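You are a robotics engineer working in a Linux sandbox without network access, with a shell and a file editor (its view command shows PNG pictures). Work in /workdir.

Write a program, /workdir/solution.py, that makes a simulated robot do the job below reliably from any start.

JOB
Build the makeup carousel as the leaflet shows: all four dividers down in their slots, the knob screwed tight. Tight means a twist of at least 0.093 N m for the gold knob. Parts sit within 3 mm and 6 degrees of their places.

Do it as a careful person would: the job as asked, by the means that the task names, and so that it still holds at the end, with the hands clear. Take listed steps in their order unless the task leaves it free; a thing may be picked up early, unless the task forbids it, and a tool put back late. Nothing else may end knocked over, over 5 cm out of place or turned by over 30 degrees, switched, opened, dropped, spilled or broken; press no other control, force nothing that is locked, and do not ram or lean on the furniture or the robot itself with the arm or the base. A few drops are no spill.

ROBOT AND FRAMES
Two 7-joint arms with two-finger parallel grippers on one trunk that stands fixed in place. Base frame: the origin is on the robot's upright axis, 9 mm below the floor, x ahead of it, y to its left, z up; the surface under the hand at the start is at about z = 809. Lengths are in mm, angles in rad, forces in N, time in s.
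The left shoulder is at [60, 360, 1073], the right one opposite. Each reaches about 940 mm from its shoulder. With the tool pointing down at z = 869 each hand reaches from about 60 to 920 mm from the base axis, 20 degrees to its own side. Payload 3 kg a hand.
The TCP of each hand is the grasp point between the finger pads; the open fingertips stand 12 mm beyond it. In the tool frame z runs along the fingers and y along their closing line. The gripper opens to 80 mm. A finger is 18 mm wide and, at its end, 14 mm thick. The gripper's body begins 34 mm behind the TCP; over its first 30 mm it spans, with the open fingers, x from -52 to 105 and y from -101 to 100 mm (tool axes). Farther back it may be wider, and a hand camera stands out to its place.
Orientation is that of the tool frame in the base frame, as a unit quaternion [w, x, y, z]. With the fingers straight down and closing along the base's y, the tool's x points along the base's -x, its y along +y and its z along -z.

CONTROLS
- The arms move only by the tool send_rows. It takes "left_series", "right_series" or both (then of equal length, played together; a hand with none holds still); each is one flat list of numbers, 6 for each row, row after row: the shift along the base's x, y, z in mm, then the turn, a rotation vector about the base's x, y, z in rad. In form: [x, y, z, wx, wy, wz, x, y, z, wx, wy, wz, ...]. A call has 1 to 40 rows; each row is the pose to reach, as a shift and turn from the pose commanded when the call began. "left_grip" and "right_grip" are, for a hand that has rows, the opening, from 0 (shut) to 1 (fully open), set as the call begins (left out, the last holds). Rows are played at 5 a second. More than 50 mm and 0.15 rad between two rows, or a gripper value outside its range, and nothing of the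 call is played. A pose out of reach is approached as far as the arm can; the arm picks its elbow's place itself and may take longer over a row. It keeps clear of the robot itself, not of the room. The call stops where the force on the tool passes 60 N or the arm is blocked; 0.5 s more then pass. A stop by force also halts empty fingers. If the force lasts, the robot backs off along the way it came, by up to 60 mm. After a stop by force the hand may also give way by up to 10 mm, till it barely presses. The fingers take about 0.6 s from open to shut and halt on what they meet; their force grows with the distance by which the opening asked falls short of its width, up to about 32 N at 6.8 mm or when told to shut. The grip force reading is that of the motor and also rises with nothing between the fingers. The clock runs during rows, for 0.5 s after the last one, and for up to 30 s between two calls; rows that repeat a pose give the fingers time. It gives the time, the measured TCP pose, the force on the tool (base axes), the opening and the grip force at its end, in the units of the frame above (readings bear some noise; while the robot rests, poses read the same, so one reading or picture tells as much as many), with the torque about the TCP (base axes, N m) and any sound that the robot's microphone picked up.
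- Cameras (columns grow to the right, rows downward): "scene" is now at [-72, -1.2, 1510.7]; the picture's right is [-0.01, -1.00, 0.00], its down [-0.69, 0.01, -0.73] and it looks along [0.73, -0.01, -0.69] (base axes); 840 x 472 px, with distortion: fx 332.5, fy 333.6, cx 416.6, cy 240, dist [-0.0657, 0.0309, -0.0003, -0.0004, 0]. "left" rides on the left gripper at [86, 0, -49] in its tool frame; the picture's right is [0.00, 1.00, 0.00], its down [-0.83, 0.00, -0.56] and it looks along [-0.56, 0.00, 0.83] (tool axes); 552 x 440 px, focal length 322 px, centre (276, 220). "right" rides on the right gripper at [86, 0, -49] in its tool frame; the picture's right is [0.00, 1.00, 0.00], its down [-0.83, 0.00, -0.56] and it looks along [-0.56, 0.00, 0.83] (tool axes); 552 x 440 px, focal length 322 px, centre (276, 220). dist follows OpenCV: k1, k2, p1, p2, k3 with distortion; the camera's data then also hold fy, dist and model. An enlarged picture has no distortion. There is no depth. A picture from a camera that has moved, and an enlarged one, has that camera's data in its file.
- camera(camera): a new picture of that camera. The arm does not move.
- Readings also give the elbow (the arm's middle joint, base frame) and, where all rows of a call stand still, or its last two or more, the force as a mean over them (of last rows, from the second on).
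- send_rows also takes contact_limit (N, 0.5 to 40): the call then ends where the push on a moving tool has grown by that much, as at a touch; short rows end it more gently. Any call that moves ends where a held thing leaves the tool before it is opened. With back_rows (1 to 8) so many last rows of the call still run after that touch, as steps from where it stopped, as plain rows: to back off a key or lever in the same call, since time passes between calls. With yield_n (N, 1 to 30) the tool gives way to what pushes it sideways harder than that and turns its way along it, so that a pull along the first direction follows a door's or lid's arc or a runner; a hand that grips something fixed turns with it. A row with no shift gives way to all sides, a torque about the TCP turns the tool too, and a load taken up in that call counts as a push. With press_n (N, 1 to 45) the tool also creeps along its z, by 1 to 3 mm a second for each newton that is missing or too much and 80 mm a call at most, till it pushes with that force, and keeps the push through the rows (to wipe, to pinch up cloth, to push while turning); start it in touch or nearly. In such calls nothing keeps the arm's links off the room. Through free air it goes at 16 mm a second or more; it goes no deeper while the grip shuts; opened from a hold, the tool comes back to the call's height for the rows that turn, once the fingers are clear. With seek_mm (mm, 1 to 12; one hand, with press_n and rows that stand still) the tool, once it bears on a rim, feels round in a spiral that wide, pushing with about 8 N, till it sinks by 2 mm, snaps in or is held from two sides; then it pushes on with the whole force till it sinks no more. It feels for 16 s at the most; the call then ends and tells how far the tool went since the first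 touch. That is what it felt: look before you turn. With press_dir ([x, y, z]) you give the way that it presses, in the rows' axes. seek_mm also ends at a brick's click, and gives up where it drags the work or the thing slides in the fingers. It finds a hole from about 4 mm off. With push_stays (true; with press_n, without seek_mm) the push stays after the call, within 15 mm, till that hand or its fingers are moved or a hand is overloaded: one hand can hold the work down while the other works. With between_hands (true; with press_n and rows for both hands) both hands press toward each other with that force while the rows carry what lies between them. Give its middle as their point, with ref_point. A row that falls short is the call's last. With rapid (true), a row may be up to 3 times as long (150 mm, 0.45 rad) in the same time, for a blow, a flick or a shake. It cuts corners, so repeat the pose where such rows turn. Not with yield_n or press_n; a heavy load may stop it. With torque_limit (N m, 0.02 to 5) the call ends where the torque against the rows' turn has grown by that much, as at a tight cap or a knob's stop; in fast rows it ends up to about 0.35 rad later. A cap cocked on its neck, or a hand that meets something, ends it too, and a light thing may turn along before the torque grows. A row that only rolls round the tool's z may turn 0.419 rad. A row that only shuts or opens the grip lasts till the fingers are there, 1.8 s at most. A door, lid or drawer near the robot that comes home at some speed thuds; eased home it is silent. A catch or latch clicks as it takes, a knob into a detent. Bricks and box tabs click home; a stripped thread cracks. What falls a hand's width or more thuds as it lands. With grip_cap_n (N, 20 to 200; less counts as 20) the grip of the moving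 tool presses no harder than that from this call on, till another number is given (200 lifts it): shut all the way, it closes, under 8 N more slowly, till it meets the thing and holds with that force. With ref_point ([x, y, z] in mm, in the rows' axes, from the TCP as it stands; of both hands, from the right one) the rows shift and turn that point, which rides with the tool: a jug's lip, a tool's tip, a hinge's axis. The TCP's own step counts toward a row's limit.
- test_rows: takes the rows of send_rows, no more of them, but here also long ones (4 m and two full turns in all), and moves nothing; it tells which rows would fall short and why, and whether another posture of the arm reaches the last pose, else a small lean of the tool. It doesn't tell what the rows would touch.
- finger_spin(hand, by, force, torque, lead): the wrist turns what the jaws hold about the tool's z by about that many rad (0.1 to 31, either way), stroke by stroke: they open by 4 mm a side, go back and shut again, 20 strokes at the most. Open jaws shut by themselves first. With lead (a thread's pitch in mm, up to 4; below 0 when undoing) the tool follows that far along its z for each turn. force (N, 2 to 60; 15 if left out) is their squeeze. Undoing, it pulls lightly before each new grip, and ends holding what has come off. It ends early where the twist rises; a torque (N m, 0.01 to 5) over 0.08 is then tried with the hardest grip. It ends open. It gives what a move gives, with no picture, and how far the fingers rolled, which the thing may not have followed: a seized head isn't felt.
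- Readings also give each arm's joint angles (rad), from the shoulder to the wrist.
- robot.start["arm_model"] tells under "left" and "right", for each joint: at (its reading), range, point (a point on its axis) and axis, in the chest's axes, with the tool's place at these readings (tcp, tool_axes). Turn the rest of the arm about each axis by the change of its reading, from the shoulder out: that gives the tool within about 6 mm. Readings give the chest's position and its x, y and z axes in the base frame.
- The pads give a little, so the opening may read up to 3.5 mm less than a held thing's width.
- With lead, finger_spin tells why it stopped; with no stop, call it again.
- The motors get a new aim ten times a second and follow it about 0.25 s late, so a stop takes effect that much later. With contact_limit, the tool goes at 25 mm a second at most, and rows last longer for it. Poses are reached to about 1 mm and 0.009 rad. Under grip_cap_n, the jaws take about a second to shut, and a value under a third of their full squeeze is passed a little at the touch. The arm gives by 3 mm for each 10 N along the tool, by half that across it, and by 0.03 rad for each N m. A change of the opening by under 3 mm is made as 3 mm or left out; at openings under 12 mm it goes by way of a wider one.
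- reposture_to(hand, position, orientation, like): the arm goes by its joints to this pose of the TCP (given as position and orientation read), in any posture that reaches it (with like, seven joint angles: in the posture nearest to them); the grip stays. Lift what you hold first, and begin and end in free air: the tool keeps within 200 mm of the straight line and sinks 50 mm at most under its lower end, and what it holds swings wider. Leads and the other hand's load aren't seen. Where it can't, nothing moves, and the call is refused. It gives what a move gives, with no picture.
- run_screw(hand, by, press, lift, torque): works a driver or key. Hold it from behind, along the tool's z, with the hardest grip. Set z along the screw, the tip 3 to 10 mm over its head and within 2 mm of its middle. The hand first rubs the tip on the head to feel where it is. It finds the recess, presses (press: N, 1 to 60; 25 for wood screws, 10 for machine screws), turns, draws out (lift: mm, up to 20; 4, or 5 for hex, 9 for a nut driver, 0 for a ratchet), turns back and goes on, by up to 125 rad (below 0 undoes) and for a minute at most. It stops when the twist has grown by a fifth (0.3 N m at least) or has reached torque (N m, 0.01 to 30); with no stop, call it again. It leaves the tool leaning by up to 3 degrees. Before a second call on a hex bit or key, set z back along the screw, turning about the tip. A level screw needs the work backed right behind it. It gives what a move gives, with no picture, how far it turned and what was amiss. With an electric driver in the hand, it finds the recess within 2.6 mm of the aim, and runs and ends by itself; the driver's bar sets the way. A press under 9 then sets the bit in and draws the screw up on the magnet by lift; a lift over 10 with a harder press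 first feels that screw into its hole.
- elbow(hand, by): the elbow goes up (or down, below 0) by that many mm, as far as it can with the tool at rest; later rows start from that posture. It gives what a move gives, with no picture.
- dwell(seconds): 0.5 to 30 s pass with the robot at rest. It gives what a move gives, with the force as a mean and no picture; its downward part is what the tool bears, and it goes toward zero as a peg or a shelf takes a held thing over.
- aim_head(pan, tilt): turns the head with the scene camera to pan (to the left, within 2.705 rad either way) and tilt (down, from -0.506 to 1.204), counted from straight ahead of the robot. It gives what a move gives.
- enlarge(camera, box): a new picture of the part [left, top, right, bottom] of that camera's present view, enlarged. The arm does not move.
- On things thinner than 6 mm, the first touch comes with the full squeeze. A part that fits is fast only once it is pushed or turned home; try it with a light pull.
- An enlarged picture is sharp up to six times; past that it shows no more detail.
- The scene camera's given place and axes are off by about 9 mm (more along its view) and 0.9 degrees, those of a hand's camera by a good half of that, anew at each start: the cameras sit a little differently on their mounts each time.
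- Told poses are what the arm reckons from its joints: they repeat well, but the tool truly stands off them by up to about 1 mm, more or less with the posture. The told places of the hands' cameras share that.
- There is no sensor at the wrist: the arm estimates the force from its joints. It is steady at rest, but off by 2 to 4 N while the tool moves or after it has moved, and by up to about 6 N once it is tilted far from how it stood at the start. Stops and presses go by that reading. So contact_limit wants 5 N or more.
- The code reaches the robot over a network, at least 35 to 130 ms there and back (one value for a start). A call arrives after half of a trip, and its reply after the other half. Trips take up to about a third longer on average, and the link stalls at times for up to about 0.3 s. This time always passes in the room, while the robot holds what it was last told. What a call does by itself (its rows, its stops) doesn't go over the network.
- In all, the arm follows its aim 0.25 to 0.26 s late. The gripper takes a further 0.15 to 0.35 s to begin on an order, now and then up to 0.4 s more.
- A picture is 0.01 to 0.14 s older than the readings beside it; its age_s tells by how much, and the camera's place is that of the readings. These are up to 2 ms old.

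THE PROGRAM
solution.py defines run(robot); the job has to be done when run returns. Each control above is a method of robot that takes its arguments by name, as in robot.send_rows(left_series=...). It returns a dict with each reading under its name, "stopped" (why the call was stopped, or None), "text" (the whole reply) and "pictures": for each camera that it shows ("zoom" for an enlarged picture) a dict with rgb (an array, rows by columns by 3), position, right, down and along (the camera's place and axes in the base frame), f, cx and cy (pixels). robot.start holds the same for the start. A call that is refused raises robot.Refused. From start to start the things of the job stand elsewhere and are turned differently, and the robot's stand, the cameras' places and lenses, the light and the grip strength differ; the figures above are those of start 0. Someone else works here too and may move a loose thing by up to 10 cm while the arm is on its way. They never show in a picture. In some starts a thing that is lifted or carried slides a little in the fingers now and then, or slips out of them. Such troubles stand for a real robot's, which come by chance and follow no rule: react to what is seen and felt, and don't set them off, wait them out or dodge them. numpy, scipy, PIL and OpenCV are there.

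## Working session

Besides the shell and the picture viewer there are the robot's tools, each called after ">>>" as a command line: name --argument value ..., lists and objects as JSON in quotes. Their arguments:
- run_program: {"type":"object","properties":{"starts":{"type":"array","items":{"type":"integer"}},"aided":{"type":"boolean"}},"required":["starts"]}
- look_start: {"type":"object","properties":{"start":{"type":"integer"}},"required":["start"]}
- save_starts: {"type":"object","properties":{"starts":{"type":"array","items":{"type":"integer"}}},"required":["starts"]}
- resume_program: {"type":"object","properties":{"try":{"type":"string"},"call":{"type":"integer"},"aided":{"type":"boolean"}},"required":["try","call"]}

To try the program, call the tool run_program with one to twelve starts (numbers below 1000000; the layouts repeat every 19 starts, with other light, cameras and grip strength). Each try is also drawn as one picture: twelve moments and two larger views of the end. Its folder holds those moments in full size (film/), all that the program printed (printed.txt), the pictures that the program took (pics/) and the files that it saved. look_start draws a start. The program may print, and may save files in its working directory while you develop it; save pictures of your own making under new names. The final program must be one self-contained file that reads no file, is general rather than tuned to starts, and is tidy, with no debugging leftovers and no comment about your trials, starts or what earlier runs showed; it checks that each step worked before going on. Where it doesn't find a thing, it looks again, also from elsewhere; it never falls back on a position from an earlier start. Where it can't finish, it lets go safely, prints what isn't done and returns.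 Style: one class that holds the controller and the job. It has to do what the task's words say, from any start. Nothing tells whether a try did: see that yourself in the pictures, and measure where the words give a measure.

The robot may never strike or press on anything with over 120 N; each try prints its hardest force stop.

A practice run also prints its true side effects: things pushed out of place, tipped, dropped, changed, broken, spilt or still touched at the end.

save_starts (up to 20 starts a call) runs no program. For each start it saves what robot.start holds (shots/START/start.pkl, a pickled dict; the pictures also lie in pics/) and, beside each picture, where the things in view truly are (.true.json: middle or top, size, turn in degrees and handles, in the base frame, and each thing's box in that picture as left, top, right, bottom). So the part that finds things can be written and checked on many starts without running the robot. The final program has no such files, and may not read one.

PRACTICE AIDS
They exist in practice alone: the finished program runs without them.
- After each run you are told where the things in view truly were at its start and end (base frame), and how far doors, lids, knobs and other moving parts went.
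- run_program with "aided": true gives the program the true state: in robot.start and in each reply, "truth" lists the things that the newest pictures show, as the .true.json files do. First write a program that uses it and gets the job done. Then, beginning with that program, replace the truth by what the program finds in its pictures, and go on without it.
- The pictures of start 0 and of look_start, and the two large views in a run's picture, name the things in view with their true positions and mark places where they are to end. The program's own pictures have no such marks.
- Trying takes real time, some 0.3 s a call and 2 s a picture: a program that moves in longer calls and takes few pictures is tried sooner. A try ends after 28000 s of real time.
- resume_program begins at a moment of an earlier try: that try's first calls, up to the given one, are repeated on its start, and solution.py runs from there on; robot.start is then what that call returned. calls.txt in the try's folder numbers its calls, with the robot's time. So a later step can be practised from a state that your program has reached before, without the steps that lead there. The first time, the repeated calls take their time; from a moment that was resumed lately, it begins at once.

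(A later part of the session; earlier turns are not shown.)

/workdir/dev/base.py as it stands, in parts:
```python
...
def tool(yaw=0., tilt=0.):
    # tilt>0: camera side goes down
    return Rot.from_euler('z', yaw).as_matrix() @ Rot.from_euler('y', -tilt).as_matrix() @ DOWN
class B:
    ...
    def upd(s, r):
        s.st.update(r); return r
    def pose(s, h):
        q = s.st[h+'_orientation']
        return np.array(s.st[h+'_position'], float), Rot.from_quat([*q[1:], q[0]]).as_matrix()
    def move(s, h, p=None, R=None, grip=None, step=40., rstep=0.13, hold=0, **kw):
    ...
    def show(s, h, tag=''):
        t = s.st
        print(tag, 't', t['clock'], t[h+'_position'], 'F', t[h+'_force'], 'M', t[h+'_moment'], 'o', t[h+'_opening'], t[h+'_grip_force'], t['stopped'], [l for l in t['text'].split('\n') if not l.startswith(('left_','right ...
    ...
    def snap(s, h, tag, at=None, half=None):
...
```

View /tmp/m.png

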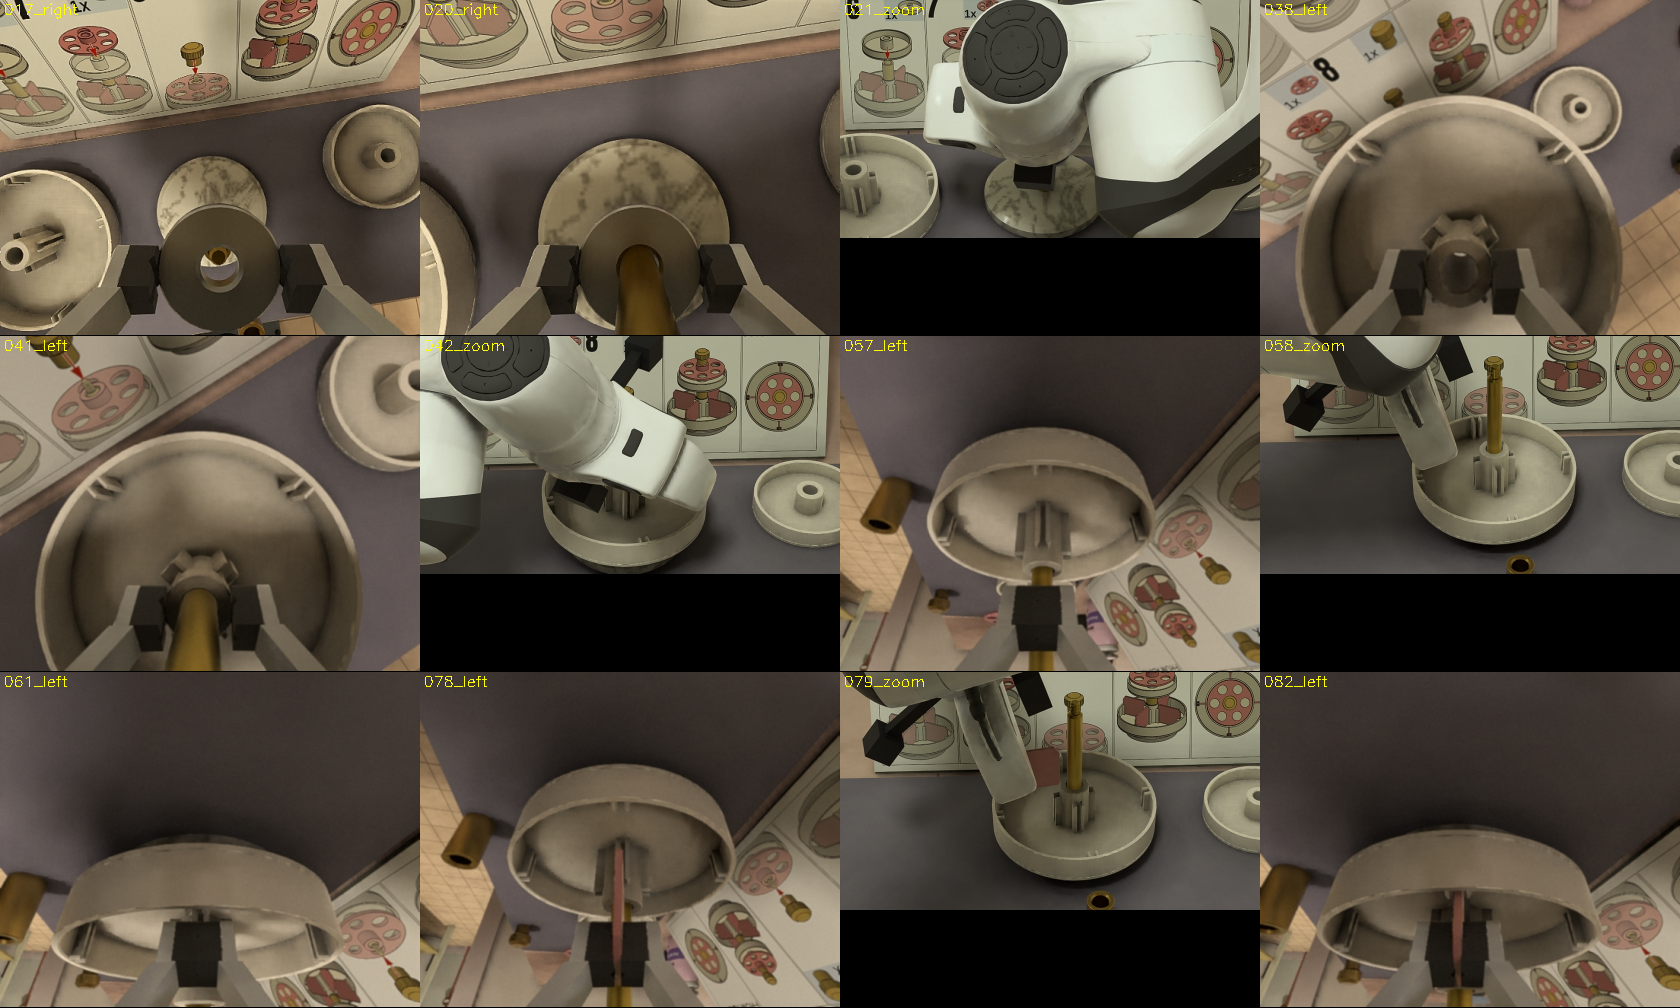

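```bash
cd /workdir
cat dev/base.py > solution.py; cat >> solution.py <<'EOF'
Z=816.4; S=1.012; F=np.array([630,-17.2]); TIP=Z+163.6*S
def true(b):
    b.snap('scene','x'); print([(t['name'][:6],t['centre'],t['yaw']) for t in b.seen if 'knob' in t['name'] or 'foot' in t['name'] or 'lipst' in t['name']])
def run(robot):
    b = B(robot); h='right'
    b.upd(robot.dwell(seconds=0.5)); print(b.st['left_joint angles'],b.st['right_joint angles'])
    for k in range(5):
        r=b.upd(robot.finger_spin(hand=h,by=12,force=12,torque=0.15,lead=1.25)); b.show(h,'spin'); true(b)
        b.move(h,[*F,b.pose(h)[0][2]],tool(0.5))
    b.move(h,grip=0); b.show(h,'shut')
    for k in range(3):
        b.move(h,R=Rot.from_euler('z',-0.5).as_matrix()@b.pose(h)[1],rstep=0.02,torque_limit=0.2,press_n=15); b.show(h,'tight'); true(b)
EOF
```

```text
(no output)
```

>>> resume_program --try "008_start0" --call 161 --aided true

```text
start 0: the program ran to its end; ended at 515 s after 23 calls; force stops 0; side effects: mc knob is still touched; picture: runs/009_start0/film.png
truly, at the start (base frame, mm): carousel foot middle [630.0, -17.0, 899.0], turned -89.0 degrees; steel bearing middle [530.0, -166.0, 821.0], turned -55.0 degrees; large carousel tray middle [620.0, 162.0, 841.0], turned -77.0 degrees; gold spacer middle [514.0, -38.0, 836.0], turned 27.0 degrees; small carousel tray middle [661.0, -201.0, 830.0], turned -89.0 degrees; pink lipstick plate middle [645.0, -422.0, 824.0], turned 173.0 degrees; pink divider middle [552.0, 321.0, 839.0], turned -89.0 degrees; pink divider middle [599.0, 322.0, 839.0], turned -89.0 degrees; pink divider middle [645.0, 322.0, 839.0], turned -89.0 degrees; pink divider middle [692.0, 323.0, 839.0], turned -89.0 degrees; gold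 knob middle [526.0, -285.0, 832.0], turned -45.0 degrees; dabber dish middle [802.0, -305.0, 899.0], slid to -0.0 (shut 0.0, open 4.0); carousel work board middle [615.0, -17.0, 818.0], turned -89.0 degrees; polish remover dabber middle [802.0, -305.0, 850.0], turned -89.0 degrees; spare toothbrush head middle [781.0, 280.0, 847.0], turned -89.0 degrees; spare toothbrush head middle [781.0, 250.0, 847.0], turned -89.0 degrees
truly, at the end (base frame, mm): carousel foot middle [630.0, -16.0, 899.0], turned -119.0 degrees; large carousel tray middle [630.0, -16.0, 863.0], turned 96.0 degrees; small carousel tray middle [630.0, -16.0, 940.0], turned -118.0 degrees; pink lipstick plate middle [630.0, -16.0, 961.0], turned 152.0 degrees; pink divider middle [619.0, 264.0, 818.0], turned -11.0 degrees; pink divider middle [635.0, -59.0, 865.0], turned 96.0 degrees; pink divider middle [588.0, -20.0, 865.0], turned 6.0 degrees; pink divider middle [625.0, 27.0, 865.0], turned -84.0 degrees; gold knob middle [630.0, -16.0, 986.0], turned -100.0 degrees; carousel work board middle [615.0, -18.0, 818.0], turned -89.0 degrees; carousel leaflet middle [840.0, -19.0, 943.0], turned -89.0 degrees; spare toothbrush head middle [781.0, 250.0, 847.0], turned -89.0 degrees; dabber dish middle [802.0, -305.0, 899.0], slid to -0.0 (shut 0.0, open 4.0); nail care drawer middle [731.0, -121.0, 667.0], slid to 0.0 (shut 0.0, open 425.0); spare toothbrush head middle [781.0, 280.0, 847.0], turned -89.0 degrees; polish remover dabber middle [802.0, -305.0, 850.0], turned -89.0 degrees
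truly, parts that move: dabber dish slides from 0 (shut) to 4 (open) mm: -0 at the start, -0 to -0 on the way, -0 at the end; nail care drawer slides from 0 (shut) to 425 (open) mm: 0 at the start, 0 to 0 on the way, 0 at the end; makeup drawer slides from 0 (shut) to 425 (open) mm: 0 at the start, 0 to 0 on the way, 0 at the end
58, 0.611]
spin t 322.7 [630.4, -16.8, 1002.3] F [1.3, -0.4, -0.7] M [0.06, 0.26, -0.1] o 46.0 0.1 None ['fingers rolled: 12.008', 'strokes: 5']
[('carous', [630.0, -17.0, 899.0], -89.0), ('pink l', [630.0, -17.0, 961.0], -179.0), ('gold k', [630.0, -17.0, 992.0], -24.0)]
spin t 377.0 [630.7, -16.8, 1000.8] F [0.2, 1.0, -0.4] M [-0.14, 0.03, -0.07] o 46.0 0.0 None ['fingers rolled: 12.008', 'strokes: 6']
[('carous', [630.0, -17.0, 899.0], -89.0), ('pink l', [630.0, -17.0, 961.0], -179.0), ('gold k', [630.0, -17.0, 990.0], 7.0)]
spin t 431.7 [630.5, -17.4, 998.3] F [0.7, 0.0, -0.8] M [0.05, 0.2, -0.15] o 47.2 0.1 None ['fingers rolled: 12.008', 'strokes: 6']
[('carous', [630.0, -17.0, 899.0], -89.0), ('pink l', [630.0, -17.0, 961.0], -179.0), ('gold k', [630.0, -17.0, 987.0], 38.0)]
spin t 490.9 [630.6, -17.5, 997.0] F [0.1, 0.4, -0.1] M [-0.06, 0.06, -0.02] o 46.0 0.1 the twist at the wrist rose to the torque asked for ['fingers rolled: 8.098', 'strokes: 7']
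[('carous', [630.0, -16.0, 899.0], -109.0), ('pink l', [630.0, -16.0, 961.0], 162.0), ('gold k', [630.0, -16.0, 986.0], -86.0)]
spin t 506.7 [629.3, -17.0, 997.0] F [0.4, 0.1, -0.3] M [0.05, 0.08, -0.13] o 47.2 0.0 the twist at the wrist rose to the torque asked for ['fingers rolled: 0.035', 'strokes: 2']
[('carous', [630.0, -17.0, 899.0], -118.0), ('pink l', [630.0, -16.0, 961.0], 153.0), ('gold k', [630.0, -17.0, 986.0], -97.0)]
shut t 509.8 [629.7, -17.1, 997.0] F [1.9, 1.5, -0.4] M [-0.07, 0.3, -0.18] o 29.8 32.5 None []
tight t 511.1 [629.9, -16.9, 996.8] F [0.5, -0.1, 0.6] M [-0.1, 0.23, -0.04] o 29.8 31.9 stopped in row 3 (right hand): the torque grew by the amount asked; the commanded pose is now the measured one []
[('carous', [630.0, -17.0, 899.0], -118.0), ('pink l', [630.0, -16.0, 961.0], 153.0), ('gold k', [630.0, -17.0, 986.0], -98.0)]
tight t 514.0 [630.6, -16.0, 995.9] F [-0.2, -0.9, 0.2] M [0.08, 0.05, -0.06] o 29.8 32.0 stopped in row 7 (right hand): the torque grew by the amount asked; the commanded pose is now the measured one []
[('carous', [630.0, -16.0, 899.0], -119.0), ('pink l', [630.0, -16.0, 961.0], 153.0), ('gold k', [630.0, -16.0, 986.0], -100.0)]
tight t 515.2 [630.7, -15.8, 995.8] F [0.5, -1.4, 2.0] M [0.17, 0.05, -0.16] o 29.8 32.2 stopped in row 2 (right hand): the torque grew by the amount asked; the commanded pose is now the measured one []
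[('carous', [630.0, -16.0, 899.0], -119.0), ('pink l', [630.0, -16.0, 961.0], 152.0), ('gold k', [630.0, -16.0, 986.0], -100.0)]
```

```bash
cd /workdir; tail -n 24 runs/009_start0/calls.txt | tr '\n' ';'; head -n 1 runs/009_start0/printed.txt; cat dev/base.py > solution.py; cat >> solution.py <<'EOF'
def true(b):
    b.snap('scene','x'); return [t['yaw'] for t in b.seen if 'knob' in t['name'] or 'foot' in t['name']]
def turn(b,a,**kw):
    rows=[0,0,0,0,0,-a/2,0,0,0,0,0,-a]+[0,0,0,0,0,-a]*3
    r=b.upd(b.r.send_rows(right_series=rows,**kw)); R=b.pose('right')[1]
    print(round(np.degrees(np.arctan2(-R[1,0],-R[0,0])),1),r['right_moment'][2],r['right_force'][2],r.get('heard'),true(b))
def run(robot):
    b = B(robot); h='right'
    for a in (-.03,-.03,.03,.03,.03,.03): turn(b,a)
    b.move(h,grip=0); b.show(h,'shut')
    for k in range(5): turn(b,.03)
    for n in (8,16,30,45):
        print('press',n)
        for k in range(6): turn(b,.03,press_n=n,push_stays=True)
EOF
```

```text
161 268.6 s camera;162 269.8 s dwell;163 322.7 s finger_spin;164 322.8 s camera;165 323.7 s send_rows;166 377.0 s finger_spin;167 377.1 s camera;168 378.8 s send_rows;169 431.7 s finger_spin;170 431.9 s camera;171 433.5 s send_rows;172 490.9 s finger_spin;173 491.0 s camera;174 493.6 s send_rows;175 506.7 s finger_spin;176 506.8 s camera;177 507.9 s send_rows;178 509.8 s send_rows;179 511.1 s send_rows;180 511.2 s camera;181 514.0 s send_rows;182 514.1 s camera;183 515.2 s send_rows;184 515.3 s camera;[1.449, -1.021, -1.086, 2.295, -0.86, 1.518, 0.726] [0.318, 0.426, 0.258, 1.672, -0.11, 1.058, 0.611]
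```

>>> resume_program --try "009_start0" --call 174 --aided true

```text
start 0: the program ran to its end; ended at 558 s after 71 calls; force stops 0; side effects: mc knob is still touched; picture: runs/010_start0/film.png
truly, at the start (base frame, mm): carousel foot middle [630.0, -17.0, 899.0], turned -89.0 degrees; steel bearing middle [530.0, -166.0, 821.0], turned -55.0 degrees; large carousel tray middle [620.0, 162.0, 841.0], turned -77.0 degrees; gold spacer middle [514.0, -38.0, 836.0], turned 27.0 degrees; small carousel tray middle [661.0, -201.0, 830.0], turned -89.0 degrees; pink lipstick plate middle [645.0, -422.0, 824.0], turned 173.0 degrees; pink divider middle [552.0, 321.0, 839.0], turned -89.0 degrees; pink divider middle [599.0, 322.0, 839.0], turned -89.0 degrees; pink divider middle [645.0, 322.0, 839.0], turned -89.0 degrees; pink divider middle [692.0, 323.0, 839.0], turned -89.0 degrees; gold knob middle [526.0, -285.0, 832.0], turned -45.0 degrees; dabber dish middle [802.0, -305.0, 899.0], slid to -0.0 (shut 0.0, open 4.0); carousel work board middle [615.0, -17.0, 818.0], turned -89.0 degrees; polish remover dabber middle [802.0, -305.0, 850.0], turned -89.0 degrees; spare toothbrush head middle [781.0, 280.0, 847.0], turned -89.0 degrees; spare toothbrush head middle [781.0, 250.0, 847.0], turned -89.0 degrees
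truly, at the end (base frame, mm): carousel foot middle [631.0, -15.0, 899.0], turned -119.0 degrees; large carousel tray middle [631.0, -16.0, 863.0], turned 96.0 degrees; small carousel tray middle [631.0, -16.0, 939.0], turned -118.0 degrees; pink lipstick plate middle [631.0, -15.0, 961.0], turned 153.0 degrees; pink divider middle [619.0, 264.0, 818.0], turned -11.0 degrees; pink divider middle [636.0, -58.0, 865.0], turned 96.0 degrees; pink divider middle [589.0, -20.0, 865.0], turned 6.0 degrees; pink divider middle [626.0, 27.0, 865.0], turned -84.0 degrees; gold knob middle [631.0, -15.0, 986.0], turned -100.0 degrees; carousel work board middle [615.0, -17.0, 818.0], turned -89.0 degrees; carousel leaflet middle [840.0, -19.0, 943.0], turned -89.0 degrees; spare toothbrush head middle [781.0, 250.0, 847.0], turned -89.0 degrees; dabber dish middle [802.0, -305.0, 899.0], slid to -0.0 (shut 0.0, open 4.0); nail care drawer middle [731.0, -121.0, 667.0], slid to 0.0 (shut 0.0, open 425.0); spare toothbrush head middle [781.0, 280.0, 847.0], turned -89.0 degrees; polish remover dabber middle [802.0, -305.0, 850.0], turned -89.0 degrees
truly, parts that move: dabber dish slides from 0 (shut) to 4 (open) mm: -0 at the start, -0 to -0 on the way, -0 at the end; nail care drawer slides from 0 (shut) to 425 (open) mm: 0 at the start, 0 to 0 on the way, 0 at the end
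30.3 -0.29 -0.3 None [-109.0, -86.0]
32.0 -0.24 -1.5 None [-109.0, -86.0]
30.3 -0.21 0.0 None [-109.0, -86.0]
28.5 -0.24 0.3 None [-109.0, -86.0]
27.1 -0.2 -0.6 None [-109.0, -86.0]
25.3 -0.08 0.0 None [-109.0, -86.0]
shut t 506.1 [629.9, -17.0, 997.3] F [1.6, 0.4, 0.6] M [-0.1, 0.21, -0.08] o 30.0 31.3 None []
23.8 0.03 0.8 None [-109.0, -88.0]
22.0 0.03 -0.8 None [-109.0, -89.0]
20.4 0.18 0.8 None [-110.0, -91.0]
18.8 0.03 0.2 None [-111.0, -93.0]
16.9 0.04 0.3 None [-113.0, -94.0]
press 8
15.2 -0.01 8.9 None [-113.0, -95.0]
13.6 0.02 7.5 None [-114.0, -95.0]
11.6 0.02 9.1 None [-114.0, -95.0]
10.0 -0.03 8.1 None [-114.0, -95.0]
8.3 -0.04 7.0 None [-114.0, -95.0]
6.7 0.0 7.6 None [-114.0, -95.0]
press 16
5.0 0.02 15.6 None [-114.0, -95.0]
3.4 0.08 15.4 None [-114.0, -96.0]
1.7 0.33 16.5 None [-115.0, -96.0]
-0.5 0.08 14.4 None [-115.0, -96.0]
-1.9 0.21 15.4 None [-115.0, -96.0]
-3.4 0.11 15.0 None [-115.0, -96.0]
press 30
-5.2 0.2 29.6 None [-115.0, -97.0]
-6.7 0.18 30.9 None [-116.0, -97.0]
-8.7 0.13 28.7 None [-116.0, -97.0]
-10.2 0.28 31.0 None [-116.0, -97.0]
-11.8 0.28 29.8 None [-116.0, -98.0]
-13.6 0.3 29.5 None [-117.0, -98.0]
press 45
-15.6 0.08 45.4 None [-117.0, -98.0]
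-17.4 0.15 46.1 None [-117.0, -98.0]
-18.8 0.17 45.2 None [-117.0, -99.0]
-20.5 0.23 44.8 None [-118.0, -99.0]
-21.9 0.42 46.0 None [-118.0, -99.0]
-23.4 0.44 44.8 None [-119.0, -100.0]
```

```bash
cd /workdir; cat dev/base.py > solution.py; cat >> solution.py <<'EOF'
def true(b):
    b.snap('scene','x'); y=[t['yaw'] for t in b.seen if 'knob' in t['name'] or 'foot' in t['name']]; return y[0],(y[1]-y[0]+180)%360-180
def spin(b,**kw):
    r=b.upd(b.r.finger_spin(hand='right',**kw)); print(kw,r['clock'],r['right_position'],r['stopped'],r['fingers rolled'],r['strokes'],r.get('heard'),true(b))
def turn(b,a,rstep,**kw):
    r=b.move('right',R=Rot.from_euler('z',-a).as_matrix()@b.pose('right')[1],rstep=rstep,**kw); print('turn',a,kw,r['right_position'],r['right_moment'][2],r['right_force'][2],(r['stopped'] or '')[:20],true(b))
def run(robot):
    b = B(robot); h='right'
    spin(b,by=-0.3,force=30,lead=-1.25)
    b.move(h,grip=46)
    for t in (0.1,0.15,0.2,0.3): spin(b,by=1.0,force=30,torque=t,lead=1.25)
    b.move(h,[630,-17,997],tool(1.0)); b.move(h,grip=0)
    turn(b,-0.2,0.04); turn(b,0.4,0.04); turn(b,0.3,0.05,press_n=15); turn(b,0.3,0.1,press_n=15)
    b.move(h,grip=46); print(true(b)); b.upd(robot.dwell(seconds=10)); print(true(b))
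    b.move(h,[630,-17,997],tool(1.0)); b.move(h,grip=0); print(true(b))
    turn(b,-0.2,0.04);turn(b,-0.2,0.04);turn(b,-0.2,0.04,press_n=8);turn(b,-0.2,0.04,press_n=15)
EOF
```

```text
(no output)
```

>>> resume_program --try "009_start0" --call 174 --aided true

```text
start 0: the program ran to its end; ended at 587 s after 36 calls; force stops 0; side effects: mc knob is still touched; picture: runs/011_start0/film.png
truly, at the start (base frame, mm): carousel foot middle [630.0, -17.0, 899.0], turned -89.0 degrees; steel bearing middle [530.0, -166.0, 821.0], turned -55.0 degrees; large carousel tray middle [620.0, 162.0, 841.0], turned -77.0 degrees; gold spacer middle [514.0, -38.0, 836.0], turned 27.0 degrees; small carousel tray middle [661.0, -201.0, 830.0], turned -89.0 degrees; pink lipstick plate middle [645.0, -422.0, 824.0], turned 173.0 degrees; pink divider middle [552.0, 321.0, 839.0], turned -89.0 degrees; pink divider middle [599.0, 322.0, 839.0], turned -89.0 degrees; pink divider middle [645.0, 322.0, 839.0], turned -89.0 degrees; pink divider middle [692.0, 323.0, 839.0], turned -89.0 degrees; gold knob middle [526.0, -285.0, 832.0], turned -45.0 degrees; dabber dish middle [802.0, -305.0, 899.0], slid to -0.0 (shut 0.0, open 4.0); carousel work board middle [615.0, -17.0, 818.0], turned -89.0 degrees; polish remover dabber middle [802.0, -305.0, 850.0], turned -89.0 degrees; spare toothbrush head middle [781.0, 280.0, 847.0], turned -89.0 degrees; spare toothbrush head middle [781.0, 250.0, 847.0], turned -89.0 degrees
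truly, at the end (base frame, mm): carousel foot middle [629.0, -17.0, 899.0], turned 106.0 degrees; large carousel tray middle [628.0, -16.0, 863.0], turned -37.0 degrees; small carousel tray middle [629.0, -17.0, 940.0], turned 109.0 degrees; pink lipstick plate middle [629.0, -17.0, 961.0], turned 19.0 degrees; pink divider middle [619.0, 264.0, 818.0], turned -11.0 degrees; pink divider middle [593.0, 10.0, 865.0], turned -37.0 degrees; pink divider middle [655.0, 19.0, 865.0], turned -127.0 degrees; pink divider middle [664.0, -43.0, 865.0], turned 143.0 degrees; gold knob middle [629.0, -17.0, 986.0], turned 163.0 degrees; carousel work board middle [615.0, -17.0, 818.0], turned -89.0 degrees; carousel leaflet middle [840.0, -19.0, 943.0], turned -89.0 degrees; spare toothbrush head middle [781.0, 250.0, 847.0], turned -89.0 degrees; dabber dish middle [802.0, -305.0, 899.0], slid to -0.0 (shut 0.0, open 4.0); nail care drawer middle [731.0, -121.0, 667.0], slid to 0.0 (shut 0.0, open 425.0); spare toothbrush head middle [781.0, 280.0, 847.0], turned -89.0 degrees; polish remover dabber middle [802.0, -305.0, 850.0], turned -89.0 degrees
truly, parts that move: dabber dish slides from 0 (shut) to 4 (open) mm: -0 at the start, -0 to -0 on the way, -0 at the end; nail care drawer slides from 0 (shut) to 425 (open) mm: 0 at the start, 0 to 0 on the way, 0 at the end
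{'by': -0.3, 'force': 30, 'lead': -1.25} 498.9 [629.6, -17.5, 997.1] None -0.297 1 None (-109.0, 40.0)
{'by': 1.0, 'force': 30, 'torque': 0.1, 'lead': 1.25} 512.8 [629.4, -17.3, 997.1] the twist at the wrist rose to the torque asked for 0.035 2 None (-109.0, 26.0)
{'by': 1.0, 'force': 30, 'torque': 0.15, 'lead': 1.25} 526.6 [629.3, -16.9, 997.0] the twist at the wrist rose to the torque asked for 0.297 2 None (-130.0, 21.0)
{'by': 1.0, 'force': 30, 'torque': 0.2, 'lead': 1.25} 534.4 [629.0, -17.2, 997.0] None 0.995 1 None (175.0, 19.0)
{'by': 1.0, 'force': 30, 'torque': 0.3, 'lead': 1.25} 548.6 [628.8, -17.5, 997.3] None 0.995 1 None (120.0, 18.0)
turn -0.2 {} [630.4, -17.1, 996.8] -0.28 -1.1  (121.0, 28.0)
turn 0.4 {} [630.0, -16.7, 996.8] 0.07 -1.2  (108.0, 19.0)
turn 0.3 {'press_n': 15} [631.0, -16.6, 993.7] -0.05 12.4  (107.0, 19.0)
turn 0.3 {'press_n': 15} [631.0, -16.2, 992.2] 0.28 12.6  (99.0, 19.0)
(99.0, 19.0)
(99.0, 19.0)
(99.0, 18.0)
turn -0.2 {} [628.7, -17.4, 988.1] -0.18 0.2  (106.0, 23.0)
turn -0.2 {} [628.8, -17.4, 988.1] -0.23 1.0  (106.0, 34.0)
turn -0.2 {'press_n': 8} [629.1, -17.4, 988.1] -0.11 8.9  (106.0, 45.0)
turn -0.2 {'press_n': 15} [629.3, -17.3, 988.0] -0.14 11.4  (106.0, 57.0)
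```

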